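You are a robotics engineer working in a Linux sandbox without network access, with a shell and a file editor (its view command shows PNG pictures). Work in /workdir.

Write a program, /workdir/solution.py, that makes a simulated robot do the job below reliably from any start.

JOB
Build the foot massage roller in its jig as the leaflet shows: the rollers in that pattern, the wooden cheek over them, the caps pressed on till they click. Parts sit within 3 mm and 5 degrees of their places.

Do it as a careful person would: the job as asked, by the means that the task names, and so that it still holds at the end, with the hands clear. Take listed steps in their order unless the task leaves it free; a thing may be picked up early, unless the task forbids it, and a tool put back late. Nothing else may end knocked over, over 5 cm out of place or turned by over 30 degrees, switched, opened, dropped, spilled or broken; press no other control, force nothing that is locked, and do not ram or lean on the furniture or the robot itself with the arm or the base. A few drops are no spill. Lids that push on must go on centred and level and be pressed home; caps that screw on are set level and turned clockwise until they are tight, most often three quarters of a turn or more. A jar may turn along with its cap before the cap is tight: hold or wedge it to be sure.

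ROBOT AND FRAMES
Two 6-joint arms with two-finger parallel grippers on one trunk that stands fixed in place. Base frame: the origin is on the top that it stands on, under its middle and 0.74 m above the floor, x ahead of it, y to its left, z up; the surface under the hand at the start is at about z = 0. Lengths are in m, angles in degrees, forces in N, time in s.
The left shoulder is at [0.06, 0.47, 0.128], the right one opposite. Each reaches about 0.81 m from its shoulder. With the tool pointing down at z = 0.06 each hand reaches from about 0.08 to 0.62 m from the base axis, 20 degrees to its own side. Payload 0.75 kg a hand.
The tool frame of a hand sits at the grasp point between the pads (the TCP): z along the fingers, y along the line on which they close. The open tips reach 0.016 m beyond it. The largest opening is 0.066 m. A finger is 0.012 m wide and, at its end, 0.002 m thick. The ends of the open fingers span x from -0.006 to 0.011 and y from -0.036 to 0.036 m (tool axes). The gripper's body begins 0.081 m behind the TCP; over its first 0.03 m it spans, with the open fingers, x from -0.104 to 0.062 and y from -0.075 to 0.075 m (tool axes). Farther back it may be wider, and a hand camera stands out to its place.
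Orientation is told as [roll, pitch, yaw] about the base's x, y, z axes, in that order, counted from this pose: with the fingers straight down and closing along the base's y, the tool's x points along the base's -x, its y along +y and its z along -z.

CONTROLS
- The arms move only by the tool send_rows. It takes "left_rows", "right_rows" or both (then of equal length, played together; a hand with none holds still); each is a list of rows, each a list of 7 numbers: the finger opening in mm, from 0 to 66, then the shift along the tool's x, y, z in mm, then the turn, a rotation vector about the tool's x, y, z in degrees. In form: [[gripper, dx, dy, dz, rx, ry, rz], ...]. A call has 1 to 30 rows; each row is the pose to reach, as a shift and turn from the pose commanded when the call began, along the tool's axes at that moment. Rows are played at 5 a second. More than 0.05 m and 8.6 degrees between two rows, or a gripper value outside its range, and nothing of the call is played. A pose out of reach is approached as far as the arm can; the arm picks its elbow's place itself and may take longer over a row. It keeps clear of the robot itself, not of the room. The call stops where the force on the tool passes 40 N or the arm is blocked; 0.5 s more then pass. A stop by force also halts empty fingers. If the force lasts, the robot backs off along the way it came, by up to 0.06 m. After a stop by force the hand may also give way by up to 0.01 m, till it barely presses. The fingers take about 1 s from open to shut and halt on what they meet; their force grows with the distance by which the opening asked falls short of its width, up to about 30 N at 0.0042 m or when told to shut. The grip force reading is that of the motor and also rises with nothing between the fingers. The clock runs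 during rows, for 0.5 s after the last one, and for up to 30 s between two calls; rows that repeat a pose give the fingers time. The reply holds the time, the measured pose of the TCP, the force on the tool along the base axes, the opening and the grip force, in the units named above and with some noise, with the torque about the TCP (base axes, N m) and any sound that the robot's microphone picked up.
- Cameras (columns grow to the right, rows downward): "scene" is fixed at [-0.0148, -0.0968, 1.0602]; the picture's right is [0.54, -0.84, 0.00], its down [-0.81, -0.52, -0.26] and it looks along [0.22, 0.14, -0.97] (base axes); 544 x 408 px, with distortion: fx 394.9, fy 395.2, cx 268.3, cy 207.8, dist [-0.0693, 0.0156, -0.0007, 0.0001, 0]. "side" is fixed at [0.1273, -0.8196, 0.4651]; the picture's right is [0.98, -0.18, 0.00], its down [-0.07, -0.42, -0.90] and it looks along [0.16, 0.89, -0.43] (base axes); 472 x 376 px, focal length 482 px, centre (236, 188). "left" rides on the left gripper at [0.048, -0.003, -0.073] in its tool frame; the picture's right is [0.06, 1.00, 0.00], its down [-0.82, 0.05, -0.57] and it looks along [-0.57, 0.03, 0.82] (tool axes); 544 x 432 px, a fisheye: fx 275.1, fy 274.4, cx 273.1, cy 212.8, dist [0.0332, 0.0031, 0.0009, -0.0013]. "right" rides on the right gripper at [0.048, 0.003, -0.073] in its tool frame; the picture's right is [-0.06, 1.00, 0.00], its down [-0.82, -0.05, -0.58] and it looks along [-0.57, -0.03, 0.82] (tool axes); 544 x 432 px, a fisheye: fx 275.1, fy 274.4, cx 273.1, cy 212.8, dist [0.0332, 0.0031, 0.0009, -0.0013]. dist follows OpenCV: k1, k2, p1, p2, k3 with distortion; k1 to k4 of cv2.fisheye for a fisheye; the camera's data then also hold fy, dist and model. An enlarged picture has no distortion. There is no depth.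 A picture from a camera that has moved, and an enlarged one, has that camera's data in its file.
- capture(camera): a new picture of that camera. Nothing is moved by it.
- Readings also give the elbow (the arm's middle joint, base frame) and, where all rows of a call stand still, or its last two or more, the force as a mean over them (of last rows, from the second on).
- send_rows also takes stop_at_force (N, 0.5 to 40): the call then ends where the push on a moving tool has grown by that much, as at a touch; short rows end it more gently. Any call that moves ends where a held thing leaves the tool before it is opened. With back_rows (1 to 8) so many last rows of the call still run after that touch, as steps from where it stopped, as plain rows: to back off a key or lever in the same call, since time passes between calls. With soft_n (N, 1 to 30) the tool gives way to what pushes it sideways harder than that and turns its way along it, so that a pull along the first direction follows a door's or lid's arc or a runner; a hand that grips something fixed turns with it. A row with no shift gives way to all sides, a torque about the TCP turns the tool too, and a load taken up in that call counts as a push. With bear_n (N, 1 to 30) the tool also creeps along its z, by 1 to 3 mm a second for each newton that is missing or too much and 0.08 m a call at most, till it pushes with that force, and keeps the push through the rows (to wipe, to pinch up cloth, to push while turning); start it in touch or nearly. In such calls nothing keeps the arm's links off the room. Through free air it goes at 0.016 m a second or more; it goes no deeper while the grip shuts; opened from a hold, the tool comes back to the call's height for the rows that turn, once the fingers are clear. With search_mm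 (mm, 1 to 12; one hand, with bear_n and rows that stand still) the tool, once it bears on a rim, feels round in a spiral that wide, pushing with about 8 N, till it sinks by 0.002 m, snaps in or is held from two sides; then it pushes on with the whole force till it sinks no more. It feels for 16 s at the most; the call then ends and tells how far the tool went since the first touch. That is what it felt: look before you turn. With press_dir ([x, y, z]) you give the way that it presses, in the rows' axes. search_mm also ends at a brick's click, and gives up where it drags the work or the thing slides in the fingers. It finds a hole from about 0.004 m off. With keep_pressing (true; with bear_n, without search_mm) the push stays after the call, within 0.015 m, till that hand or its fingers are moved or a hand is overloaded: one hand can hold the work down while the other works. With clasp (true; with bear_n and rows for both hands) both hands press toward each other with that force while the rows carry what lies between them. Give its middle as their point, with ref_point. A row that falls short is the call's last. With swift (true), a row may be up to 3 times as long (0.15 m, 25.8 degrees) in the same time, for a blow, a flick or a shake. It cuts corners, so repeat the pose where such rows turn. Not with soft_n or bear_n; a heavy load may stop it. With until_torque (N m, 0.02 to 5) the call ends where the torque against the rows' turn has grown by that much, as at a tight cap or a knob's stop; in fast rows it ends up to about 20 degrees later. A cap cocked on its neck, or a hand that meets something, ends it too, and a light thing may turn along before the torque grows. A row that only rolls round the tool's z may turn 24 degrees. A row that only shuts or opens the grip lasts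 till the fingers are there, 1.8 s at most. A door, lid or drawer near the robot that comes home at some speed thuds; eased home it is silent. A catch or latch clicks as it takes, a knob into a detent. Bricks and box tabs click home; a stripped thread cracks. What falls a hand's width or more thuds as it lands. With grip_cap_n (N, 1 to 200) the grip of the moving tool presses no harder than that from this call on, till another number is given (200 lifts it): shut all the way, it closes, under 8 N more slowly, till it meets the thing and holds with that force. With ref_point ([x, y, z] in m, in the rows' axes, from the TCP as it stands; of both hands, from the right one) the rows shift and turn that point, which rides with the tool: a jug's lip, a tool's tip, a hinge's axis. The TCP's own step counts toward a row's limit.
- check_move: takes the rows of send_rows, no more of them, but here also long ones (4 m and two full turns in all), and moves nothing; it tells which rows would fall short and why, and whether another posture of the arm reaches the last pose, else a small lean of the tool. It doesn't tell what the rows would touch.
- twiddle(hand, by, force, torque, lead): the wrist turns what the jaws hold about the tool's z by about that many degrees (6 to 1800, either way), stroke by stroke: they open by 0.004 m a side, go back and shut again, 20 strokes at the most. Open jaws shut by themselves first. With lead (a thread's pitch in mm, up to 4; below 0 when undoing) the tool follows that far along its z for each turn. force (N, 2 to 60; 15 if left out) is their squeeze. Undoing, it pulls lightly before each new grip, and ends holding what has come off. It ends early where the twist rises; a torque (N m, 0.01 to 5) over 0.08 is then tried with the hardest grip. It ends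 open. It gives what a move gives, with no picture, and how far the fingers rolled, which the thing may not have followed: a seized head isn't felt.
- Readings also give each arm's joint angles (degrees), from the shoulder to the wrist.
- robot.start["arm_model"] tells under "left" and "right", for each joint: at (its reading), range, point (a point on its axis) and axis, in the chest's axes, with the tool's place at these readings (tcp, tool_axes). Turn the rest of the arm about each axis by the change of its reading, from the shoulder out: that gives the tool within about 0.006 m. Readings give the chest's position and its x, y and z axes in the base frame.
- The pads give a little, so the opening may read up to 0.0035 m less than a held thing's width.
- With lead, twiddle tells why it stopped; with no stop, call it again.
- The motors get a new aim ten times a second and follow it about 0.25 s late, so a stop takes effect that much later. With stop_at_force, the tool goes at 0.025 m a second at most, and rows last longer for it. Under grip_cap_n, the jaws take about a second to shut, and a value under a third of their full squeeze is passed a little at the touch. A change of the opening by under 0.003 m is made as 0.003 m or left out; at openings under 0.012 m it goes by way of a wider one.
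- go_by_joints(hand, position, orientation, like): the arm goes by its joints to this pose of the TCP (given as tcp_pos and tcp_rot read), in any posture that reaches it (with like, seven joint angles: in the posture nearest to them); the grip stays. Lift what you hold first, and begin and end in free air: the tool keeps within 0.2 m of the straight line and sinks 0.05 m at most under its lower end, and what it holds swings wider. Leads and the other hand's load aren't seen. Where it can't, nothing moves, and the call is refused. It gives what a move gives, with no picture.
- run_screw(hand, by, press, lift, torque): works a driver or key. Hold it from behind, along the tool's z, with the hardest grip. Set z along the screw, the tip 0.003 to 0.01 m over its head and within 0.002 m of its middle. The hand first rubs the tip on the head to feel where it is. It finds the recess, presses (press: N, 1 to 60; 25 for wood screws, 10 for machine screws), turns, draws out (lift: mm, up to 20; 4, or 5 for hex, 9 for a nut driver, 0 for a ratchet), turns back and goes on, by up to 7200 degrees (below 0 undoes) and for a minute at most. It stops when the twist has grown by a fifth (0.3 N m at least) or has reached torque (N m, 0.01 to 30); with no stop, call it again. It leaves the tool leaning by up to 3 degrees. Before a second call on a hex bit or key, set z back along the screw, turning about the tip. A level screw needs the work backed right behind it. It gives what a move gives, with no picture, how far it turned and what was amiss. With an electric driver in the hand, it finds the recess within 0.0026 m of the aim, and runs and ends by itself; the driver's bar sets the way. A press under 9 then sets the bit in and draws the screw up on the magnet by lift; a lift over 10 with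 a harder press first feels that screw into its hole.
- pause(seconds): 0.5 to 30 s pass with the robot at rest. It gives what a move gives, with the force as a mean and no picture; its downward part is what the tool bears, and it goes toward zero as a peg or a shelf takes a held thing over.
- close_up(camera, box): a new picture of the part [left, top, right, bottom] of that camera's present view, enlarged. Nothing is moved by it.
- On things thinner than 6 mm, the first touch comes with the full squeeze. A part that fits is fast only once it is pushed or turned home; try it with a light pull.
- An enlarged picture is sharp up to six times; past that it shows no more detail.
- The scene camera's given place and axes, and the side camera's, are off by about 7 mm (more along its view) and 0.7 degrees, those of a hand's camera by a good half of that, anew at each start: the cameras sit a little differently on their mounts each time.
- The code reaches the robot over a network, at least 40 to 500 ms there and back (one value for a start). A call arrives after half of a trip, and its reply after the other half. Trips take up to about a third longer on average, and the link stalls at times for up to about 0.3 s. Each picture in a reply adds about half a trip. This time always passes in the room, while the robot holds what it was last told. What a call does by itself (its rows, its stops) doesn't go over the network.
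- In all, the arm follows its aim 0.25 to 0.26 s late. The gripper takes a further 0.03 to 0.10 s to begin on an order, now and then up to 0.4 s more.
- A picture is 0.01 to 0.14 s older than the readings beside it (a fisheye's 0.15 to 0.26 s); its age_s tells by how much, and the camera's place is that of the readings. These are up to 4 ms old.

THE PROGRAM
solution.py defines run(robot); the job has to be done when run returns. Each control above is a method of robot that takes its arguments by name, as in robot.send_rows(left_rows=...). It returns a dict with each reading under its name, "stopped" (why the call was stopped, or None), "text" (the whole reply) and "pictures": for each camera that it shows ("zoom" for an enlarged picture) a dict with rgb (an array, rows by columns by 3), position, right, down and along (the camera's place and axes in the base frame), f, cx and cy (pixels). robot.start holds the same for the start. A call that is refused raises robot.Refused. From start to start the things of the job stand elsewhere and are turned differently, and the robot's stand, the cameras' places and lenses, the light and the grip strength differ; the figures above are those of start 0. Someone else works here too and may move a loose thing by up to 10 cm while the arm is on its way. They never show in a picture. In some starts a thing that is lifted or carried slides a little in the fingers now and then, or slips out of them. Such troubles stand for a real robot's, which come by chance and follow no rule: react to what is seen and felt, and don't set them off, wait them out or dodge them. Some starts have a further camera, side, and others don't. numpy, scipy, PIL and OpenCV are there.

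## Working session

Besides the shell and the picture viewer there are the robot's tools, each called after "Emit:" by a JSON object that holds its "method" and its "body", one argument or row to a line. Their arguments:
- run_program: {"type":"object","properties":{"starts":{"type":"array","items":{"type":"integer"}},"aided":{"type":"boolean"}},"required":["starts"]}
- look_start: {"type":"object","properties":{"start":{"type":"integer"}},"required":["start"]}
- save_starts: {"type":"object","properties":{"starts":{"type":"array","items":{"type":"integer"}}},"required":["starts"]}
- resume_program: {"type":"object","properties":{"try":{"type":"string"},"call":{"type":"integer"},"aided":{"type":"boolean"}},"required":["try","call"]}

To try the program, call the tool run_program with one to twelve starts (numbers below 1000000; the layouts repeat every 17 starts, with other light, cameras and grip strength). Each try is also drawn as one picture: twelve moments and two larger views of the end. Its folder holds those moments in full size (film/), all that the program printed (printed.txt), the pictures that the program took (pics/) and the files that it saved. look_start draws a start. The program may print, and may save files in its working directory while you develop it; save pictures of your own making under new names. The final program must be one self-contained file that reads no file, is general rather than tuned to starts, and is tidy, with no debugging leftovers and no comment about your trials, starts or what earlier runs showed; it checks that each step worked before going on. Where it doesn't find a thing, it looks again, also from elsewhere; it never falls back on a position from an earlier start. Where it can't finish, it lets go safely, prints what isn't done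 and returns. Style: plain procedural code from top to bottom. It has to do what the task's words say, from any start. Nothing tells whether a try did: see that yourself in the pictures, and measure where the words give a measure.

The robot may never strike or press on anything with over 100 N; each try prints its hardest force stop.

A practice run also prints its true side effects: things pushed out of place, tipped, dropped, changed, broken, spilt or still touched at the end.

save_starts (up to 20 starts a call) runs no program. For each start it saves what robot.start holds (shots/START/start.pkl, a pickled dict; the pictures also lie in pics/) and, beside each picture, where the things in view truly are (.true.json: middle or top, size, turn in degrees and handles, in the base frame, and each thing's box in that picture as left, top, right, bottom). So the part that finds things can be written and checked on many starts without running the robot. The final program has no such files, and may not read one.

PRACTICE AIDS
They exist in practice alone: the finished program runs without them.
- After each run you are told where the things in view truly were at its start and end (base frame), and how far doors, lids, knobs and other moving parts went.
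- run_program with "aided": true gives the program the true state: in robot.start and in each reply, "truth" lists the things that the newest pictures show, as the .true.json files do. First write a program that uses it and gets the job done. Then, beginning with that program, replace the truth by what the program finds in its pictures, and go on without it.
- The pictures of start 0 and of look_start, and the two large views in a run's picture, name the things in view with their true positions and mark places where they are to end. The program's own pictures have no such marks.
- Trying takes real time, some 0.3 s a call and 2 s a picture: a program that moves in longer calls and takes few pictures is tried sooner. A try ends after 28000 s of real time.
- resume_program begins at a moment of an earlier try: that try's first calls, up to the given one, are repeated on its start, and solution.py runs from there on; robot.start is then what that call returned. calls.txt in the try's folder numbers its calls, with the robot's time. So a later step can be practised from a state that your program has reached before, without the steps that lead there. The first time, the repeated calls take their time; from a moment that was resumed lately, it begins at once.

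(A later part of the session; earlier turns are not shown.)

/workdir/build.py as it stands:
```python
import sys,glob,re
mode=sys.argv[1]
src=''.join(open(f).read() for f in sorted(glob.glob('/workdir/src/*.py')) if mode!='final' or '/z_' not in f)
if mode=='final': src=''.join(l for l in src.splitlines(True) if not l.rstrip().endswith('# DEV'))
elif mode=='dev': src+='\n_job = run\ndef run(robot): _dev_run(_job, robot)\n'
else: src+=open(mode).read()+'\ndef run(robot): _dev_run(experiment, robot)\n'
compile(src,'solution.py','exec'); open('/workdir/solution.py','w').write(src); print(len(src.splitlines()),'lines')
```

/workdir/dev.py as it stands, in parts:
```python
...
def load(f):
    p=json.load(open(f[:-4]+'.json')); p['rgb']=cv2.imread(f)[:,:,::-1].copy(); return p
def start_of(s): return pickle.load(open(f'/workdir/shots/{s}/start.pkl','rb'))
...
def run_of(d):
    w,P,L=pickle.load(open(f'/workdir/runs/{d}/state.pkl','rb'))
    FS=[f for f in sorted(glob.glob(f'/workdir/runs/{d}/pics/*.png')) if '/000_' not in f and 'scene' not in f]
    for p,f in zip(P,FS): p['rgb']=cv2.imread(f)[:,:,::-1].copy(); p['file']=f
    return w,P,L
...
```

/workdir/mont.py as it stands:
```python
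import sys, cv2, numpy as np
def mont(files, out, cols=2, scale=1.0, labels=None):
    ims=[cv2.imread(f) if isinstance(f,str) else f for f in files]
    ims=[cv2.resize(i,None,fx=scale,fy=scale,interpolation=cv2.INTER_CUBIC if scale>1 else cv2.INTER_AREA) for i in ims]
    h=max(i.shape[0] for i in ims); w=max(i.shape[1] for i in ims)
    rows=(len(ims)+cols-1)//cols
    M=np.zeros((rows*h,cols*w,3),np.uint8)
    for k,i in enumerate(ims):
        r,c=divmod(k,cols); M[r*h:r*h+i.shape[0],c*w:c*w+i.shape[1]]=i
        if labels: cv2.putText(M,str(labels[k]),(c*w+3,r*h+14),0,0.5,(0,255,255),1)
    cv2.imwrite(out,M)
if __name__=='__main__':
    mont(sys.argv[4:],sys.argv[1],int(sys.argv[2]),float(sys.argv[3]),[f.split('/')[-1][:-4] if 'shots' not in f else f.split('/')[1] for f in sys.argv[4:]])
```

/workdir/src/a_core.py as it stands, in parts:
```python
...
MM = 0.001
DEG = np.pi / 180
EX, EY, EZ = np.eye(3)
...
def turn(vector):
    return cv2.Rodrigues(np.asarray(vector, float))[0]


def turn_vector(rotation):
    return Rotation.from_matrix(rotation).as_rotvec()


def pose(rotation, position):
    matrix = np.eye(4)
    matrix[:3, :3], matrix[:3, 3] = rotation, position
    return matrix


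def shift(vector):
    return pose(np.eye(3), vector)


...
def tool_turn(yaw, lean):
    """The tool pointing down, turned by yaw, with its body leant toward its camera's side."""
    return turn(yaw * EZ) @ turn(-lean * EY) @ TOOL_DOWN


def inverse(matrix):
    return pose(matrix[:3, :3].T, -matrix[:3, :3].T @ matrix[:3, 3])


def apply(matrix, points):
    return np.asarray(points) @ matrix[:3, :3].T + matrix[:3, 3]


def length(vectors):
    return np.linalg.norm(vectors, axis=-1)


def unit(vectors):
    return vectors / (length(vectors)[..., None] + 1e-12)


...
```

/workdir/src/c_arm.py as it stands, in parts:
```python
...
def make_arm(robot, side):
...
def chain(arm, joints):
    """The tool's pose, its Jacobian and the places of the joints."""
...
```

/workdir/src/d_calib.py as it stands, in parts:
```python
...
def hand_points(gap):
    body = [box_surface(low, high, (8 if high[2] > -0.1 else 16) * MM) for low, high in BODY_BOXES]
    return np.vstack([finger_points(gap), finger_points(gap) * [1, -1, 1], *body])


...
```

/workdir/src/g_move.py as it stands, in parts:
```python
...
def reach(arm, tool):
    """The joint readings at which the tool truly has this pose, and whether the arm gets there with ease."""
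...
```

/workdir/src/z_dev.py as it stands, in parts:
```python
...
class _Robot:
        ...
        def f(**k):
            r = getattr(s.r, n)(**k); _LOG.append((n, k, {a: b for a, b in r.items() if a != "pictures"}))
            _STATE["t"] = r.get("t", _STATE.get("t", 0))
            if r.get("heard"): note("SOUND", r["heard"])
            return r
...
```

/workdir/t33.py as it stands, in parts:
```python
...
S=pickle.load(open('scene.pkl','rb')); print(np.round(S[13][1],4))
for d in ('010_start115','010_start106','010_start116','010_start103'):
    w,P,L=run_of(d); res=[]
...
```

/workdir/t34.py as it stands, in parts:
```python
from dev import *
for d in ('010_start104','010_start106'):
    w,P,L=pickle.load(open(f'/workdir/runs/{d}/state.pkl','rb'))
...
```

Emit:
{"method": "run_program", "body": {
  "starts": [0]
}}

```text
start 0: the program ran to its end; ended at 59 s after 900 calls; force stops 0; side effects: none; picture: runs/012_start0/film.png
truly, at the start (base frame, m): ridged wooden roller middle [0.193, 0.246, 0.021], turned 169.0 degrees; orange barrel roller middle [0.385, -0.331, 0.021], turned 146.0 degrees; ridged wooden roller middle [0.403, -0.086, 0.021], turned 88.0 degrees; teal fluted roller middle [0.322, 0.409, 0.021], turned 41.0 degrees; ridged wooden roller middle [0.212, -0.329, 0.021], turned -18.0 degrees; teal fluted roller middle [0.389, 0.108, 0.021], turned 102.0 degrees; teal fluted roller middle [0.501, -0.293, 0.013], turned -8.0 degrees; ridged wooden roller middle [0.18, 0.344, 0.021], turned 8.0 degrees; teal fluted roller middle [0.323, -0.137, 0.021], turned -171.0 degrees; ridged wooden roller middle [0.252, -0.271, 0.021], turned 108.0 degrees; orange barrel roller middle [0.26, 0.301, 0.021], turned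 -43.0 degrees; ridged wooden roller middle [0.193, -0.114, 0.021], turned -110.0 degrees; dark wooden cheek middle [0.392, 0.275, 0.015], turned -90.0 degrees; black end cap middle [0.517, -0.21, 0.008], turned 14.0 degrees; black end cap middle [0.376, 0.023, 0.016], turned -5.0 degrees; black end cap middle [0.207, -0.218, 0.016], turned -144.0 degrees
truly, at the end (base frame, m): ridged wooden roller middle [0.193, 0.246, 0.021], turned 169.0 degrees; orange barrel roller middle [0.385, -0.331, 0.021], turned 146.0 degrees; ridged wooden roller middle [0.403, -0.086, 0.021], turned 88.0 degrees; teal fluted roller middle [0.322, 0.409, 0.021], turned 41.0 degrees; ridged wooden roller middle [0.212, -0.329, 0.021], turned -18.0 degrees; teal fluted roller middle [0.389, 0.108, 0.021], turned 102.0 degrees; teal fluted roller middle [0.501, -0.293, 0.013], turned -8.0 degrees; ridged wooden roller middle [0.18, 0.344, 0.021], turned 8.0 degrees; teal fluted roller middle [0.323, -0.137, 0.021], turned -171.0 degrees; ridged wooden roller middle [0.252, -0.271, 0.021], turned 108.0 degrees; orange barrel roller middle [0.26, 0.301, 0.021], turned -43.0 degrees; ridged wooden roller middle [0.193, -0.114, 0.021], turned -110.0 degrees; dark wooden cheek middle [0.392, 0.275, 0.015], turned -90.0 degrees; black end cap middle [0.517, -0.21, 0.008], turned 14.0 degrees; black end cap middle [0.376, 0.023, 0.016], turned -5.0 degrees; black end cap middle [0.207, -0.218, 0.016], turned -144.0 degrees
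sim 0 s, real 325 s, cpu 13 s, calls 900, pics 0, mem 111
```

```bash
cd /workdir; cat > t38.py <<'E'
from dev import *
import re,collections
out,model=pickle.load(open('runs/012_start0/probe.pkl','rb'))
rb=SimpleNamespace(start=start_of(0)); arm=make_arm(rb,'right')
D=[];cnt=collections.Counter()
for path,t in out:
    m=re.search(r'short: row ([\d, ]+) \(row (\d+): ([^;]*); short by ([\d.]+) m',t)
    key=(m.group(3)[:20],m.group(2),'no clear' in t) if m else t[:30]; cnt[key]+=1
    if not m: D.append((path[-1],0,0))
    elif 'body' in m.group(3): D.append((path[-1],1,float(m.group(4)) if m.group(2)=='8' else .1))
print(cnt); pickle.dump(D,open('self2.pkl','wb'))
im=np.full((900,1500,3),255,np.uint8)
for q,y,s in D:
    T,J,p=chain(arm,q); c=((0,0,255) if s>.008 else (0,160,255)) if y else (0,160,0)
    u=unit((T[:3,3]-p[1])*[1,1,0]); r=length((T[:3,3]-p[1])[:2]); out_lean=np.degrees(np.arcsin(-T[:3,2]@u))
    col=0 if abs(T[2,3]-.025)<.002 else 1 if abs(T[2,3]-.07)<.002 else 2
    cv2.circle(im,(col*500+int((r-.085)*5000),int(225-out_lean*4.5)),3,c,-1)
    if col==0: cv2.circle(im,(int((q[5]/DEG+180)*500/360),900-int((length((apply(T,[0,0,-.06])-p[1])[:2])-.06)*3000)),3,c,-1)
    cv2.circle(im,(500+int((r-.085)*5000),900-int(T[2,3]*1600)),3,c,-1)
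cv2.imwrite('v/a.png',im)
E
python3 t38.py
```

```text
Counter({('the arm would meet t', '8', True): 476, 'every row is in reach': 280, ('joint 6 at its end (', '4', True): 58, ('joint 6 at its end (', '4', False): 50, ('the arm would meet t', '7', True): 16, ('joint 6 at its end (', '6', True): 4, ('joint 6 at its end (', '7', True): 3, ('joint 6 at its end (', '8', False): 2, ('joint 6 at its end (', '5', False): 2, ('joint 6 at its end (', '8', True): 2, ('joint 6 at its end (', '3', False): 1, ('joint 6 at its end (', '3', True): 1, ('joint 6 at its end (', '7', False): 1, ("the arm can't take t", '8', True): 1, ('joint 6 at its end (', '5', True): 1, ('the arm would meet t', '8', False): 1, ('joint 6 at its end (', '6', False): 1})
```

View /workdir/v/a.png

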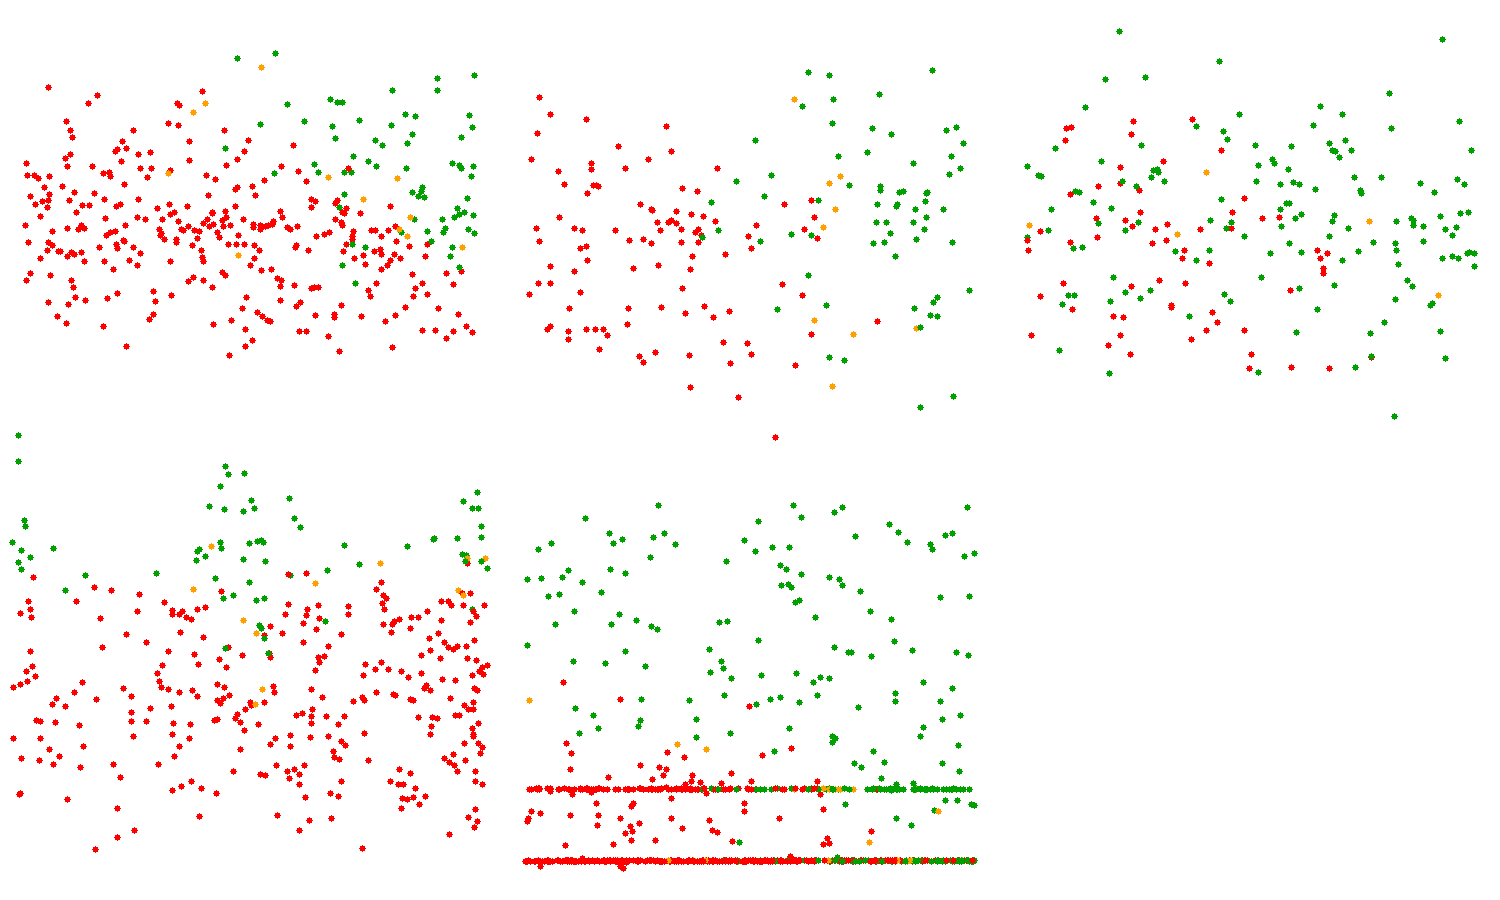

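```bash
cd /workdir; cat > t39.py <<'E'
from dev import *
from scipy.optimize import minimize
D=pickle.load(open('self2.pkl','rb'))
rb=SimpleNamespace(start=start_of(0)); arm=make_arm(rb,'right')
Y=np.array([d[1] for d in D]); Sh=np.array([d[2] for d in D]); Q=np.array([d[0] for d in D])
B=inverse(shift(arm.points[0]*[1,1,0])); Ts=np.array([B@chain(arm,q)[0] for q in Q])
def score(f):
    o=np.argsort(f); c=np.cumsum(1-Y[o])+(Y.sum()-np.cumsum(Y[o])); k=c.argmin(); return int(c[k]),round(float(f[o][k]/MM),1)
for gap in (36,66):
  H=hand_points(gap*MM)
  W=np.einsum('nij,hj->nhi',Ts[:,:3,:3],H)+Ts[:,None,:3,3]; r=length(W[...,:2]); z=W[...,2]
  for name,m in (('all',H[:,2]<1),('fingers',H[:,2]>-.079),('body',H[:,2]<=-.079)):
    print(gap,name,[(int(a*1e3),np.round(np.sort(np.where((z[:,m]>=a)&(z[:,m]<a+.02),r[:,m],9).min(1)[Y==0])[[0,3]]/MM).astype(int).tolist()) for a in np.arange(0,.24,.02)])
  best=[]
  for R in np.arange(.06,.13,.01):
    for h in np.arange(.02,.16,.02):
        d=length(np.stack([np.maximum(r-R,0),np.maximum(z-h,0)],-1)).min(1)+np.minimum(np.maximum(r-R,z-h).min(1),0); best.append((score(d),round(R,2),round(h,2)))
  print(sorted(best)[:4])
  best=[]
  for zc in np.arange(-.02,.1,.02):
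    for x in(-.04,-.02,0,.02): best.append((score(length(W-[x,0,zc]).min(1)),x,round(zc,2)))
  print('sphere',sorted(best)[:3])
  best=[]
  for hx in np.arange(.0,.12,.02):
   for hy in np.arange(.0,.12,.02):
    for h in np.arange(.02,.12,.02):
        d=length(np.maximum(abs(W)-[hx,hy,h],0)).min(1); best.append((score(d),round(hx,2),round(hy,2),round(h,2)))
  print('box',sorted(best)[:4])
print(len(Y),Y.sum())
E
python3 t39.py | sed 's/np.float64//g'
```

```text
36 all [(0, [108, 117]), (20, [109, 117]), (40, [108, 111]), (60, [103, 108]), (80, [63, 76]), (100, [49, 58]), (120, [41, 52]), (140, [33, 48]), (160, [25, 32]), (180, [11, 26]), (200, [5, 19]), (220, [4, 13])]
36 fingers [(0, [108, 117]), (20, [109, 117]), (40, [108, 113]), (60, [104, 110]), (80, [65, 77]), (100, [58, 74]), (120, [54, 64]), (140, [50, 58]), (160, [47, 55]), (180, [48, 53]), (200, [48, 51]), (220, [7, 42])]
36 body [(0, [9000, 9000]), (20, [168, 201]), (40, [109, 161]), (60, [103, 136]), (80, [63, 76]), (100, [49, 58]), (120, [41, 52]), (140, [33, 48]), (160, [25, 32]), (180, [11, 26]), (200, [5, 19]), (220, [4, 13])]
[((37, 4.5), (0.11), (0.08)), ((38, -15.4), (0.13), (0.1)), ((38, -1.1), (0.12), (0.08)), ((41, 22.7), (0.1), (0.06))]
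sphere [((49, 110.1), 0, (0.04)), ((52, 116.7), 0, (0.02)), ((54, 127.4), 0, (0.0))]
box [((43, 71.5), (0.04), (0.04), (0.04)), ((45, 62.1), (0.04), (0.04), (0.06)), ((45, 90.7), (0.02), (0.02), (0.04)), ((46, 44.0), (0.06), (0.06), (0.06))]
66 all [(0, [100, 108]), (20, [102, 109]), (40, [100, 105]), (60, [96, 103]), (80, [63, 69]), (100, [49, 57]), (120, [41, 50]), (140, [33, 44]), (160, [25, 32]), (180, [11, 26]), (200, [5, 19]), (220, [4, 13])]
66 fingers [(0, [100, 108]), (20, [102, 109]), (40, [100, 105]), (60, [96, 103]), (80, [65, 72]), (100, [57, 61]), (120, [42, 53]), (140, [40, 45]), (160, [36, 41]), (180, [34, 45]), (200, [34, 41]), (220, [7, 34])]
66 body [(0, [9000, 9000]), (20, [168, 201]), (40, [109, 161]), (60, [103, 136]), (80, [63, 76]), (100, [49, 58]), (120, [41, 52]), (140, [33, 48]), (160, [25, 32]), (180, [11, 26]), (200, [5, 19]), (220, [4, 13])]
[((33, -14.1), (0.12), (0.1)), ((34, 7.4), (0.1), (0.08)), ((36, 14.0), (0.09), (0.08)), ((37, -22.2), (0.13), (0.1))]
sphere [((44, 111.5), 0, (0.02)), ((45, 106.9), 0, (0.04)), ((47, 100.5), 0, (0.06))]
box [((34, 60.2), (0.04), (0.04), (0.06)), ((35, 82.5), (0.02), (0.02), (0.04)), ((37, 78.2), (0.02), (0.02), (0.06)), ((38, 37.7), (0.06), (0.06), (0.06))]
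773 493
```

```bash
cd /workdir; cat > exp.py <<'E'

def experiment(robot):
    import pickle, re
    arm = make_arm(robot, "right"); out = []
    for gap in (66, 36, 24):
        robot.send_rows(right_rows=[[gap, 0, 0, 0, 0, 0, 0]] * 5)
        here = chain(arm, arm.zero)[0]
        for b in (50, 20, 80) if gap == 36 else (50,):
          for side in (0, 180):
            for lean in (0, 15, 25, 35, 45, 55):
                def T(r): return pose(tool_turn((b + side) * DEG, lean * DEG * (-1 if side == 0 else 1)), arm.points[0] * [1, 1, 0] + [r * np.cos(b * DEG), r * np.sin(b * DEG), .024])
                if side == 180: T = lambda r, T=T: T(r) @ pose(turn(9 * DEG * EZ), np.zeros(3))
                q, ok = reach(arm, T(.19))
                a = np.radians([q[0] / DEG, -5, 95, 0, 80, q[5] / DEG])
                path = [chain(arm, j)[0] for j in list(np.linspace(arm.zero, a, 5)[1:]) + list(np.linspace(a, q, 3)[1:])] + [T(r) for r in np.arange(.17, .09, -.004)]
                steps = [inverse(here) @ p for p in path]
                rows = [[gap, *s[:3, 3] / MM, *turn_vector(s[:3, :3]) / DEG] for s in steps]
                t = robot.check_move(right_rows=np.array(rows).tolist())["text"]
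                m = re.search(r'\(row (\d+): ([^;]*); short by ([\d.]+) m', t)
                out.append((gap, b, side, lean, path, t))
    pickle.dump(out, open("probe.pkl", "wb"))
E
python3 build.py exp.py; python3 - <<'E'
from dev import *
print(tool_turn(0,30*DEG))
E
```

```text
1565 lines
[[-0.866  0.     0.5  ]
 [ 0.     1.     0.   ]
 [-0.5    0.    -0.866]]
```

Emit:
{"method": "run_program", "body": {
  "starts": [0]
}}

```text
start 0: the program ran to its end; ended at 10 s after 63 calls; force stops 0; side effects: none; picture: runs/013_start0/film.png
truly, at the start (base frame, m): ridged wooden roller middle [0.193, 0.246, 0.021], turned 169.0 degrees; orange barrel roller middle [0.385, -0.331, 0.021], turned 146.0 degrees; ridged wooden roller middle [0.403, -0.086, 0.021], turned 88.0 degrees; teal fluted roller middle [0.322, 0.409, 0.021], turned 41.0 degrees; ridged wooden roller middle [0.212, -0.329, 0.021], turned -18.0 degrees; teal fluted roller middle [0.389, 0.108, 0.021], turned 102.0 degrees; teal fluted roller middle [0.501, -0.293, 0.013], turned -8.0 degrees; ridged wooden roller middle [0.18, 0.344, 0.021], turned 8.0 degrees; teal fluted roller middle [0.323, -0.137, 0.021], turned -171.0 degrees; ridged wooden roller middle [0.252, -0.271, 0.021], turned 108.0 degrees; orange barrel roller middle [0.26, 0.301, 0.021], turned -43.0 degrees; ridged wooden roller middle [0.193, -0.114, 0.021], turned -110.0 degrees; dark wooden cheek middle [0.392, 0.275, 0.015], turned -90.0 degrees; black end cap middle [0.517, -0.21, 0.008], turned 14.0 degrees; black end cap middle [0.376, 0.023, 0.016], turned -5.0 degrees; black end cap middle [0.207, -0.218, 0.016], turned -144.0 degrees
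truly, at the end (base frame, m): ridged wooden roller middle [0.193, 0.246, 0.021], turned 169.0 degrees; orange barrel roller middle [0.385, -0.331, 0.021], turned 146.0 degrees; ridged wooden roller middle [0.403, -0.086, 0.021], turned 88.0 degrees; teal fluted roller middle [0.322, 0.409, 0.021], turned 41.0 degrees; ridged wooden roller middle [0.212, -0.329, 0.021], turned -18.0 degrees; teal fluted roller middle [0.389, 0.108, 0.021], turned 102.0 degrees; teal fluted roller middle [0.501, -0.293, 0.013], turned -8.0 degrees; ridged wooden roller middle [0.18, 0.344, 0.021], turned 8.0 degrees; teal fluted roller middle [0.323, -0.137, 0.021], turned -171.0 degrees; ridged wooden roller middle [0.252, -0.271, 0.021], turned 108.0 degrees; orange barrel roller middle [0.26, 0.301, 0.021], turned -43.0 degrees; ridged wooden roller middle [0.193, -0.114, 0.021], turned -110.0 degrees; dark wooden cheek middle [0.392, 0.275, 0.015], turned -90.0 degrees; black end cap middle [0.517, -0.21, 0.008], turned 14.0 degrees; black end cap middle [0.376, 0.023, 0.016], turned -5.0 degrees; black end cap middle [0.207, -0.218, 0.016], turned -144.0 degrees
sim 9 s, real 49 s, cpu 2 s, calls 63, pics 0, mem 103
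```

```bash
cd /workdir; cat > t40.py <<'E'
from dev import *
import re
out=pickle.load(open('runs/013_start0/probe.pkl','rb'))
rb=SimpleNamespace(start=start_of(0)); arm=make_arm(rb,'right'); f=arm.points[0]*[1,1,0]
for gap,b,side,lean,path,t in out:
    m=re.search(r'\(row (\d+): ([^;]*); short by ([\d.]+) m',t)
    if not m: print(gap,b,side,lean,t[:50]); continue
    T=path[int(m.group(1))-1].copy(); u=unit((T[:3,3]-f)*[1,1,0]); T[:3,3]+=u*float(m.group(3))
    W=apply(T,hand_points(gap*MM))-f; r=length(W[:,:2]); low=W[:,2]<.085; k=np.where(low,r,9).argmin()
    print(gap,b,side,lean,m.group(1),m.group(2)[:22],m.group(3),'r tcp %.0f'%(length((T[:3,3]-f)[:2])/MM),'min r %.0f at z %.0f'%(r[k]/MM,W[k,2]/MM),hand_points(gap*MM)[k]/MM,'out lean %.0f'%np.degrees(np.arcsin(-T[:3,2]@u)))
E
python3 t40.py
```

```text
66 50 0 0 17 the arm would meet the 0.005 r tcp 135 min r 113 at z 68 [ 27.784 -37.054 -44.   ] out lean 0
66 50 0 15 20 the arm would meet the 0.003 r tcp 121 min r 112 at z 69 [ 26.5  -36.75 -39.  ] out lean 15
66 50 0 25 21 the arm would meet the 0.004 r tcp 118 min r 107 at z 14 [ 10. -33.  16.] out lean 25
66 50 0 35 22 the arm would meet the 0.007 r tcp 117 min r 105 at z 17 [ 10. -33.  16.] out lean 35
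66 50 0 45 21 the arm would meet the 0.003 r tcp 117 min r 104 at z 20 [10. 33. 16.] out lean 45
66 50 0 55 21 the arm would meet the 0.005 r tcp 119 min r 105 at z 23 [ 10. -33.  16.] out lean 55
66 50 180 0 4 joint 6 at its end (1  0.002 r tcp 370 min r 329 at z 308 [-24.  38. -79.] out lean -10
66 50 180 15 4 joint 6 at its end (1  0.002 r tcp 370 min r 329 at z 308 [-24.  38. -79.] out lean -10
66 50 180 25 4 joint 6 at its end (1  0.002 r tcp 370 min r 329 at z 308 [-24.  38. -79.] out lean -10
66 50 180 35 4 joint 6 at its end (1  0.002 r tcp 370 min r 329 at z 308 [-24.  38. -79.] out lean -10
66 50 180 45 4 joint 6 at its end (1  0.002 r tcp 370 min r 329 at z 308 [-24.  38. -79.] out lean -10
66 50 180 55 4 joint 6 at its end (1  0.002 r tcp 370 min r 329 at z 308 [-24.  38. -79.] out lean -10
36 50 0 0 16 the arm would meet the 0.006 r tcp 140 min r 114 at z 68 [ 27.784  22.054 -44.   ] out lean 0
36 50 0 15 19 the arm would meet the 0.004 r tcp 126 min r 113 at z 69 [ 26.5  -21.75 -39.  ] out lean 15
36 50 0 25 20 the arm would meet the 0.004 r tcp 122 min r 108 at z 14 [ 10. -18.  16.] out lean 25
36 50 0 35 21 the arm would meet the 0.007 r tcp 121 min r 105 at z 17 [10. 18. 16.] out lean 35
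36 50 0 45 21 the arm would meet the 0.007 r tcp 121 min r 104 at z 20 [10. 18. 16.] out lean 45
36 50 0 55 20 the arm would meet the 0.003 r tcp 121 min r 104 at z 23 [ 10. -18.  16.] out lean 55
36 50 180 0 4 joint 6 at its end (1  0.002 r tcp 370 min r 330 at z 308 [-24.  23. -79.] out lean -10
36 50 180 15 4 joint 6 at its end (1  0.002 r tcp 370 min r 330 at z 308 [-24.  23. -79.] out lean -10
36 50 180 25 4 joint 6 at its end (1  0.002 r tcp 370 min r 330 at z 308 [-24.  23. -79.] out lean -10
36 50 180 35 4 joint 6 at its end (1  0.002 r tcp 370 min r 330 at z 308 [-24.  23. -79.] out lean -10
36 50 180 45 4 joint 6 at its end (1  0.002 r tcp 370 min r 330 at z 308 [-24.  23. -79.] out lean -10
36 50 180 55 4 joint 6 at its end (1  0.002 r tcp 370 min r 330 at z 308 [-24.  23. -79.] out lean -10
36 20 0 0 16 the arm would meet the 0.005 r tcp 139 min r 113 at z 68 [ 27.784  22.054 -44.   ] out lean 0
36 20 0 15 19 the arm would meet the 0.004 r tcp 126 min r 113 at z 69 [ 26.5   21.75 -39.  ] out lean 15
36 20 0 25 20 the arm would meet the 0.004 r tcp 122 min r 108 at z 14 [10. 18. 16.] out lean 25
36 20 0 35 20 the arm would meet the 0.003 r tcp 121 min r 105 at z 17 [ 10. -18.  16.] out lean 35
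36 20 0 45 21 the arm would meet the 0.007 r tcp 121 min r 104 at z 20 [10. 18. 16.] out lean 45
36 20 0 55 20 the arm would meet the 0.004 r tcp 122 min r 105 at z 23 [10. 18. 16.] out lean 55
36 20 180 0 4 joint 6 at its end (1  0.002 r tcp 370 min r 330 at z 308 [-24.  23. -79.] out lean -10
36 20 180 15 4 joint 6 at its end (1  0.002 r tcp 370 min r 330 at z 308 [-24.  23. -79.] out lean -10
36 20 180 25 4 joint 6 at its end (1  0.002 r tcp 370 min r 330 at z 308 [-24.  23. -79.] out lean -10
36 20 180 35 4 joint 6 at its end (1  0.002 r tcp 370 min r 330 at z 308 [-24.  23. -79.] out lean -10
36 20 180 45 4 joint 6 at its end (1  0.002 r tcp 370 min r 330 at z 308 [-24.  23. -79.] out lean -10
36 20 180 55 4 joint 6 at its end (1  0.002 r tcp 370 min r 330 at z 308 [-24.  23. -79.] out lean -10
36 80 0 0 17 the arm would meet the 0.003 r tcp 133 min r 108 at z 68 [ 27.784 -22.054 -44.   ] out lean 0
36 80 0 15 21 the arm would meet the 0.005 r tcp 119 min r 106 at z 69 [ 26.5   21.75 -39.  ] out lean 15
36 80 0 25 22 the arm would meet the 0.004 r tcp 114 min r 100 at z 14 [10. 18. 16.] out lean 25
36 80 0 35 22 the arm would meet the 0.003 r tcp 113 min r 97 at z 17 [10. 18. 16.] out lean 35
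36 80 0 45 23 the arm would meet the 0.006 r tcp 112 min r 95 at z 20 [10. 18. 16.] out lean 45
36 80 0 55 23 the arm would meet the 0.005 r tcp 111 min r 94 at z 23 [ 10. -18.  16.] out lean 55
36 80 180 0 3 joint 6 at its end (1  0.013 r tcp 410 min r 370 at z 320 [-24.  23. -79.] out lean -7
36 80 180 15 3 joint 6 at its end (1  0.013 r tcp 410 min r 370 at z 320 [-24.  23. -79.] out lean -7
36 80 180 25 3 joint 6 at its end (1  0.013 r tcp 410 min r 370 at z 320 [-24.  23. -79.] out lean -7
36 80 180 35 3 joint 6 at its end (1  0.013 r tcp 410 min r 370 at z 320 [-24.  23. -79.] out lean -7
36 80 180 45 3 joint 6 at its end (1  0.013 r tcp 410 min r 370 at z 320 [-24.  23. -79.] out lean -7
36 80 180 55 3 joint 6 at its end (1  0.013 r tcp 410 min r 370 at z 320 [-24.  23. -79.] out lean -7
24 50 0 0 15 the arm would meet the 0.003 r tcp 141 min r 114 at z 68 [ 27.784  16.054 -44.   ] out lean 0
24 50 0 15 19 the arm would meet the 0.005 r tcp 127 min r 113 at z 69 [ 26.5  -15.75 -39.  ] out lean 15
24 50 0 25 20 the arm would meet the 0.004 r tcp 122 min r 107 at z 14 [10. 12. 16.] out lean 25
24 50 0 35 20 the arm would meet the 0.003 r tcp 121 min r 104 at z 17 [ 10. -12.  16.] out lean 35
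24 50 0 45 21 the arm would meet the 0.007 r tcp 121 min r 103 at z 20 [10. 12. 16.] out lean 45
24 50 0 55 20 the arm would meet the 0.004 r tcp 122 min r 104 at z 23 [10. 12. 16.] out lean 55
24 50 180 0 4 joint 6 at its end (1  0.002 r tcp 370 min r 330 at z 308 [-24.  17. -79.] out lean -10
24 50 180 15 4 joint 6 at its end (1  0.002 r tcp 370 min r 330 at z 308 [-24.  17. -79.] out lean -10
24 50 180 25 4 joint 6 at its end (1  0.002 r tcp 370 min r 330 at z 308 [-24.  17. -79.] out lean -10
24 50 180 35 4 joint 6 at its end (1  0.002 r tcp 370 min r 330 at z 308 [-24.  17. -79.] out lean -10
24 50 180 45 4 joint 6 at its end (1  0.002 r tcp 370 min r 330 at z 308 [-24.  17. -79.] out lean -10
24 50 180 55 4 joint 6 at its end (1  0.002 r tcp 370 min r 330 at z 308 [-24.  17. -79.] out lean -10
```

```bash
cd /workdir
grep -A100 "SLOT cap" runs/010_start116/log.txt | grep -v -E " pic |settled" | cut -c1-170 | head -70; cat > t41.py <<'E'
from dev import *
ims=[]
for d in ('010_start116','010_start106'):
    w,P,L=run_of(d)
    for p in P:
        if p.get('held',[0])[0]=='cap':
            im=(255*(p['rgb'][:,:,::-1]/255.)**.55).astype(np.uint8)[60:-60,60:-60]; im=cv2.resize(im,(300,300)); cv2.putText(im,'%s %d'%(d[-3:],p['t']),(3,14),0,.5,(0,0,255),1); ims.append(im)
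print(len(ims)); ims=ims[:15]; ims+=[ims[0]*0]*(-len(ims)%5)
cv2.imwrite('v/a.png',np.vstack([np.hstack(ims[i:i+5]) for i in range(0,len(ims),5)]))
E
python3 t41.py
```

```text
 597.3 SLOT cap 0 168.80
 597.3 grasp right [ 329.54 -438.12   14.5 ] axis [-0.  0.  1.] cost 0.52 held [ 0.  0. -1.] [  7.96  -0.33 133.49  -3.15  47.44   0.92]
 609.6 near 0.92 [ 328.17 -435.     17.26] [ 0. -0.  1.]
 615.7 gripped 18.70 26.40 [ 2.97  0.   10.17]
 617.0 fitting 0.01 drop 0.00 [56.44 13.67 80.12 -3.16 87.   -3.69]
 622.6 in hand 0.84 [-2.42  0.56  0.6 ] [  0.07 -30.05  -0.02] 18.70
 622.6 fitting 0.65 drop 0.00 [ 46.18  27.95  63.66  19.02 110.06  49.76]
 629.0 in hand 0.92 [ 4.22  0.28 -3.31] [-0.1  20.82 -0.01] 18.70
 629.0 set down [ 189.93 -112.32   25.59]
 649.8 SLOT cap 0 168.80
 649.8 grasp right [ 499.23 -431.84    7.1 ] axis [-0.  0.  1.] cost 0.52 held [-0.  0. -1.] [ 6.19 26.99 94.21 -3.16 59.6  -2.33]
 658.6 near 0.98 [ 499.31 -430.78    9.5 ] [ 0. -0.  1.]
 662.5 gripped 18.00 27.00 [ 3.68  0.   10.6 ]
 663.8 fitting 0.01 drop 0.00 [56.45 13.87 79.76 -3.16 87.24 -3.31]
 670.1 in hand 0.87 [-2.18  0.39  0.2 ] [ -0.03 -16.86   0.  ] 18.00
 675.8 in hand 0.95 [ 5.33  0.58 -6.83] [0.15 5.19 0.  ] 18.00
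 675.8 entered [-0.73 -0.84 -0.77] [5.2 7.8 2.5]
 677.0 fitting 0.01 drop 0.00 [ 55.05  26.48  62.41  -0.44 108.62  10.77]
 679.6 in hand 0.83 [-0.47 -0.15  0.71] [ 0.04 -0.56  0.  ] 18.00
 684.7 in hand 0.83 [-1.17 -0.07  0.28] [ 0.23 -2.6   0.01] 17.80
 684.7 entered [ 2.09  1.29 -8.76] [6.8 7.7 2.6]
 685.9 press 6 False [ 2.16  0.17 -0.67] [ 5.5  7.3 15.3]
 687.1 press 13 False [ 2.14  0.2  -0.7 ] [-4.  -5.6 12. ]
 688.2 press 20 False [ 2.26  0.26 -0.78] [ 3.5  5.2 20.9]
 689.4 press 27 False [ 2.34  0.22 -0.89] [ 1.6  2.2 25.5]
 690.5 press 34 False [ 2.41  0.28 -0.98] [-3.3 -5.  26.1]
 691.7 press 41 False [ 2.41  0.35 -1.05] [-5.8 -8.3 30.3]
 693.8 fitting 0.01 drop 0.00 [ 55.02  26.89  61.71  -0.3  109.45  10.79]
 695.9 in hand 0.89 [ 4.92  0.55 -8.13] [0.07 6.41 0.  ] 17.80
 695.9 set down [189.8  -36.76  25.66]
 709.0 SLOT cap 0 168.80
 709.0 grasp right [ 464.42 -363.     10.54] axis [-0.01 -0.99  0.1 ] cost 6.67 held [ 0.82  0.   -0.57] [   2.18   22.62  105.72   32.49   57.18 -108.36]
 718.9 near 0.84 [ 462.55 -361.09   11.56] [-1.   -0.01  0.08]
 718.9 grasp right [ 462.55 -361.09   11.56] axis [-1.   -0.01  0.08] cost 11.23 held [ 0.82  0.   -0.57] [ 21.06  10.87 126.   -36.67  17.91  50.57]
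 730.7 near 0.92 [ 465.72 -363.12   10.94] [ 0.99 -0.12  0.07]
 730.7 grasp right [ 465.72 -363.12   10.94] axis [ 0.99 -0.12  0.07] cost 170.44 held [-0.71 -0.    0.71] [  27.92   13.22  135.87 -119.02   27.84  143.31]
 739.5 near 0.90 [ 468.13 -364.25   12.  ] [ 0.99 -0.13  0.07]
 743.7 gripped 18.70 27.00 [ 2.02  0.   11.9 ]
 745.1 set down [ 190.6  -186.24   28.86]
 770.3 SLOT cap 0 168.80
 770.3 grasp left [ 190.04 -191.34   17.74] axis [-0.01  0.99  0.11] cost 6.90 held [ 0.71 -0.   -0.71] [ 76.62  48.86  60.14  14.45  34.32 -19.15]
 788.4 near 0.88 [ 190.92 -195.73   19.89] [-0.   -1.    0.05]
 788.4 grasp right [ 190.92 -195.73   19.89] axis [-0.   -1.    0.05] cost 9.43 held [ 0.82  0.   -0.57] [ 52.67  -6.64 147.87  54.42  23.36 -87.91]
 807.5 near 0.92 [ 190.38 -189.28   16.6 ] [-0.   -1.    0.01]
 811.9 gripped 18.70 27.10 [ 2.1   0.   10.87]
 813.4 set down [ 190.6  -185.98   28.87]
 830.2 SLOT cap 0 168.80
 830.2 grasp right [ 188.82 -187.9    15.38] axis [-0. -0.  1.] cost 0.52 held [-0.  0. -1.] [ 66.75   5.69 125.41  -3.17  49.55 -12.42]
 839.6 near 1.00 [ 189.77 -187.03   16.31] [-0.  0.  1.]
 844.9 gripped 18.70 27.20 [ 3.68  0.   10.33]
 846.3 fitting 0.01 drop 0.00 [56.45 13.74 79.98 -3.15 86.97 -3.78]
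 851.6 in hand 0.75 [-2.04  0.5   0.07] [  0.06 -29.85  -0.02] 18.70
 851.6 set down [ 191.1  -186.64   25.37]
 868.0 SLOT cap 0 168.80
 868.0 grasp right [ 189.27 -199.76   15.56] axis [-0. -0.  1.] cost 0.52 held [-0. -0. -1.] [ 65.69   4.01 127.63  -3.16  49.    -8.67]
 874.6 near 1.00 [ 190.21 -198.81   16.31] [0. 0. 1.]
 879.5 gripped 19.00 26.90 [ 2.37  0.   11.87]
 881.0 fitting 0.01 drop 0.00 [56.44 13.55 79.97 -3.16 87.29 -3.71]
 885.9 in hand 0.69 [-1.96  0.5  -0.05] [  0.06 -29.97  -0.02] 19.00
 885.9 fitting 0.65 drop 0.00 [ 46.17  27.99  63.37  18.98 110.25  49.81]
 891.4 in hand 0.92 [ 4.1  -0.01 -2.99] [ 0.01 21.16 -0.  ] 19.00
 891.4 set down [ 192.57 -187.74   25.58]
 907.0 SLOT cap 0 168.80
 907.0 grasp right [ 189.81 -193.61   15.3 ] axis [-0. -0.  1.] cost 0.52 held [-0. -0. -1.] [ 66.09   4.96 126.42  -3.16  49.27  -7.67]
 913.5 near 0.98 [ 190.69 -192.84   16.35] [0. 0. 1.]
 918.5 gripped 19.00 27.30 [2.42 0.   9.6 ]
 919.9 fitting 0.01 drop 0.00 [56.44 13.7  80.18 -3.17 87.09 -2.98]
 924.7 in hand 0.77 [ 1.98  0.68 -1.23] [-0.18 -3.84 -0.  ] 19.00
 924.7 set down [ 192.55 -188.6    25.31]
 937.1 SLOT cap 0 168.80
21
```

View /workdir/v/a.png

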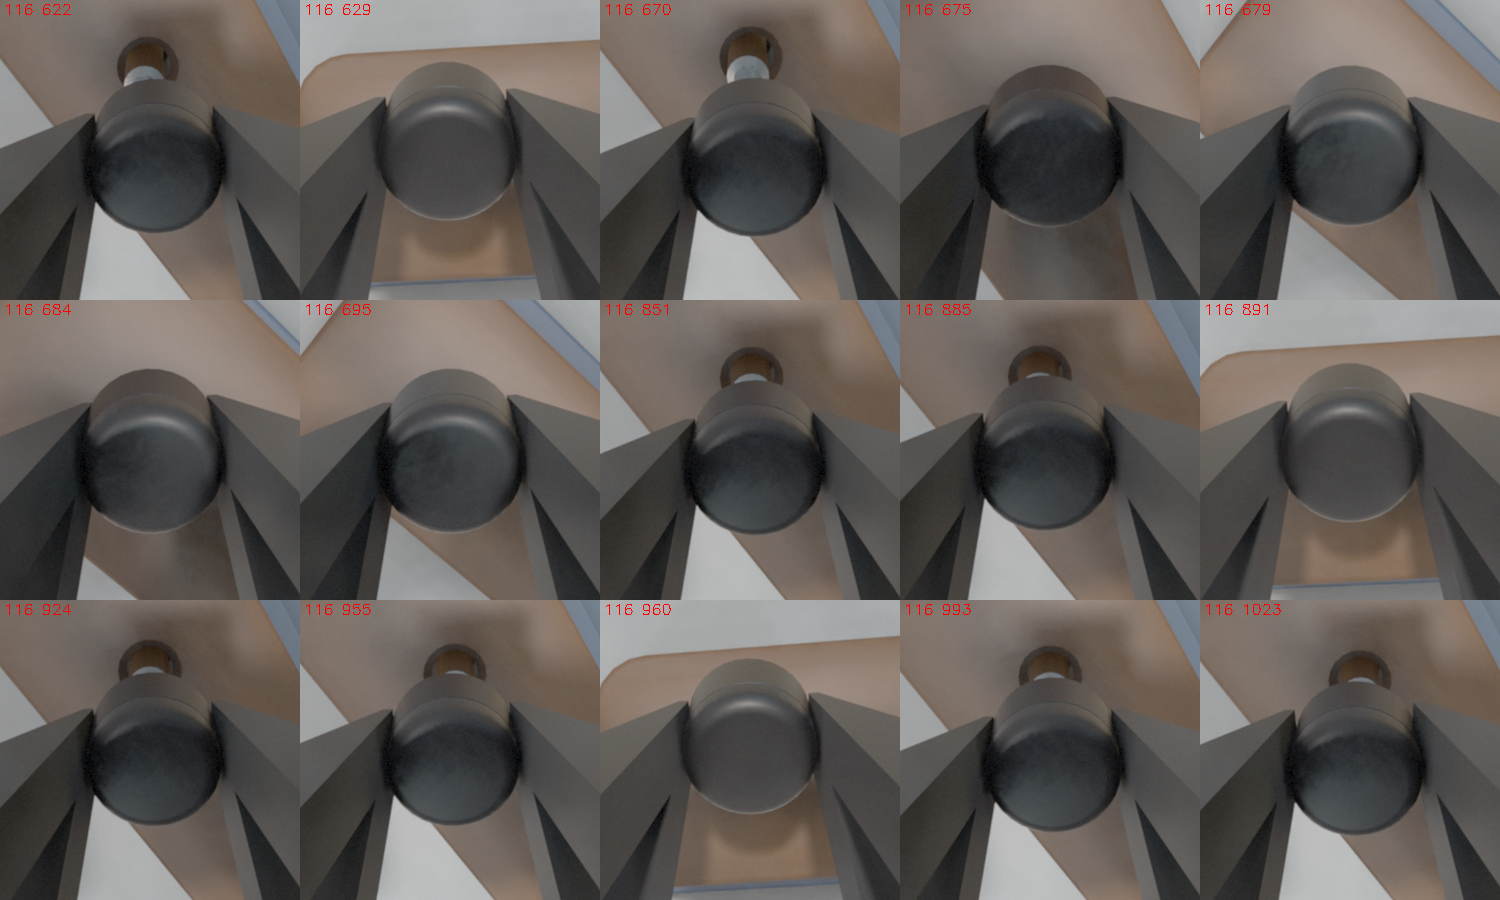

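```bash
cd /workdir; python3 - <<'E'
import re,glob,numpy as np
for f in sorted(glob.glob('runs/010*/log.txt')+glob.glob('runs/009*/log.txt')):
    kind=None;n=0;big=[];first=True;A=[]
    for l in open(f):
        if 'SLOT' in l: kind=l.split()[2]
        if 'gripped' in l: first=True
        if 'in hand' in l:
            v=[float(x) for x in re.findall(r'-?\d+\.\d*|nan',l)]; n+=1
            if kind!='cap':
                A.append(v[2:8])
                if np.nanmax(np.abs(v[2:5]+[0]))>2.6 or abs(v[6])>4 or v[1]<.6: big.append((kind,first,*[round(x,1) for x in (v[0],v[1],*v[2:5],v[6])]))
            first=False
    print(f[5:17],n,big)
E
```

```text
009_start0/l 24 [('wood', False, 272.5, 0.4, -2.0, -0.1, -0.8, -2.5), ('wood', False, 367.2, 0.5, 0.3, -0.1, 0.1, 3.5), ('wood', False, 371.1, 0.4, -0.3, -0.1, -0.6, 4.1), ('wood', False, 375.3, 0.5, -0.7, -0.1, -0.3, 3.0), ('wood', False, 515.6, 0.9, -0.7, 0.3, -0.4, 6.3)]
009_start3/l 36 []
009_start4/l 28 [('teal', True, 423.0, 0.6, 0.8, -1.0, 0.0, -1.0), ('teal', True, 465.0, 0.5, 0.2, -1.1, 0.1, 0.7), ('wood', True, 519.6, 0.5, 1.0, -1.2, 0.1, 0.3), ('wood', False, 530.9, 0.6, 0.6, -1.0, 0.3, 3.3), ('teal', True, 564.5, 0.5, -1.2, -1.2, -1.2, -1.4), ('teal', False, 570.6, 0.6, -0.8, -1.1, -1.4, -2.3), ('wood', False, 614.5, 0.9, -0.1, 0.2, -0.2, 7.1), ('orange', True, 660.4, 0.5, -0.2, -1.0, 1.8, 0.6)]
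010_start102 33 [('wood', False, 187.9, 0.9, -0.1, 0.0, -0.6, 6.2), ('wood', True, 270.2, 0.9, 0.3, 0.5, -3.5, -0.6), ('wood', False, 393.5, 0.9, -0.3, 0.0, -0.3, 4.5)]
010_start103 33 [('teal', True, 384.6, 0.8, 2.4, 0.5, -3.4, -0.6), ('wood', True, 582.4, 0.9, -3.5, 0.1, 3.4, -0.6)]
010_start104 33 []
010_start106 31 [('wood', False, 264.1, 0.8, -0.4, 0.0, 0.1, 6.9), ('wood', False, 353.8, 0.8, -0.7, 0.1, -0.7, 12.4), ('wood', False, 548.0, 0.8, -0.1, 0.1, -0.7, 4.7), ('wood', False, 632.2, 0.8, -0.2, 0.3, -0.2, 9.8)]
010_start107 32 [('wood', True, 116.8, 0.9, -3.8, 1.6, -1.0, -0.0), ('wood', False, 208.0, 0.9, -0.2, 0.3, 0.3, 4.8), ('teal', True, 364.1, 0.8, -3.2, -0.1, 2.3, 2.8), ('orange', True, 587.2, 0.9, 0.0, 1.6, -3.3, -0.3), ('cheek', True, 667.4, 0.8, 0.7, -0.0, 5.9, 0.2)]
010_start109 38 [('wood', True, 119.7, 1.0, -0.1, 0.1, -5.0, -1.0), ('wood', False, 208.2, 0.8, -0.2, -0.4, -0.7, 15.7), ('teal', True, 241.2, 1.0, 0.4, 0.1, -2.7, -0.3), ('wood', True, 287.6, 0.9, 0.0, -0.5, 8.0, 3.5)]
010_start113 34 [('wood', False, 202.0, 1.0, -0.1, 0.1, -0.3, 4.0), ('wood', True, 594.1, 0.9, -3.2, 0.4, -2.4, -0.8), ('orange', True, 836.3, 1.0, -2.9, 0.3, 4.2, 7.3)]
010_start114 32 [('wood', True, 321.5, 1.0, 1.4, -1.1, -3.6, -0.3), ('teal', True, 407.9, 0.8, 0.1, -0.8, -2.7, -0.9), ('cheek', True, 679.3, 0.9, -0.6, -1.0, 3.8, -0.0)]
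010_start115 30 [('wood', True, 455.8, 0.8, 0.0, 0.4, -2.7, -0.2), ('wood', False, 460.6, 0.8, -0.9, 0.2, -0.0, 11.7)]
010_start116 44 [('wood', True, 109.7, 0.9, -0.3, 0.6, 4.4, 0.1), ('wood', True, 200.7, 0.9, 0.7, -0.5, 2.8, -0.6), ('wood', False, 205.1, 0.8, 0.1, 0.0, -1.0, 7.6), ('teal', True, 312.1, 0.9, -1.4, 0.5, 2.8, 0.5), ('teal', True, 346.2, 0.8, 0.1, 0.4, 2.7, -0.4), ('teal', True, 418.5, 0.9, -1.2, 0.6, -3.1, -0.6), ('wood', True, 451.8, 0.9, -0.3, 0.6, -3.4, -0.2), ('wood', False, 544.0, 0.8, -0.1, -0.3, -0.8, 5.9)]
```

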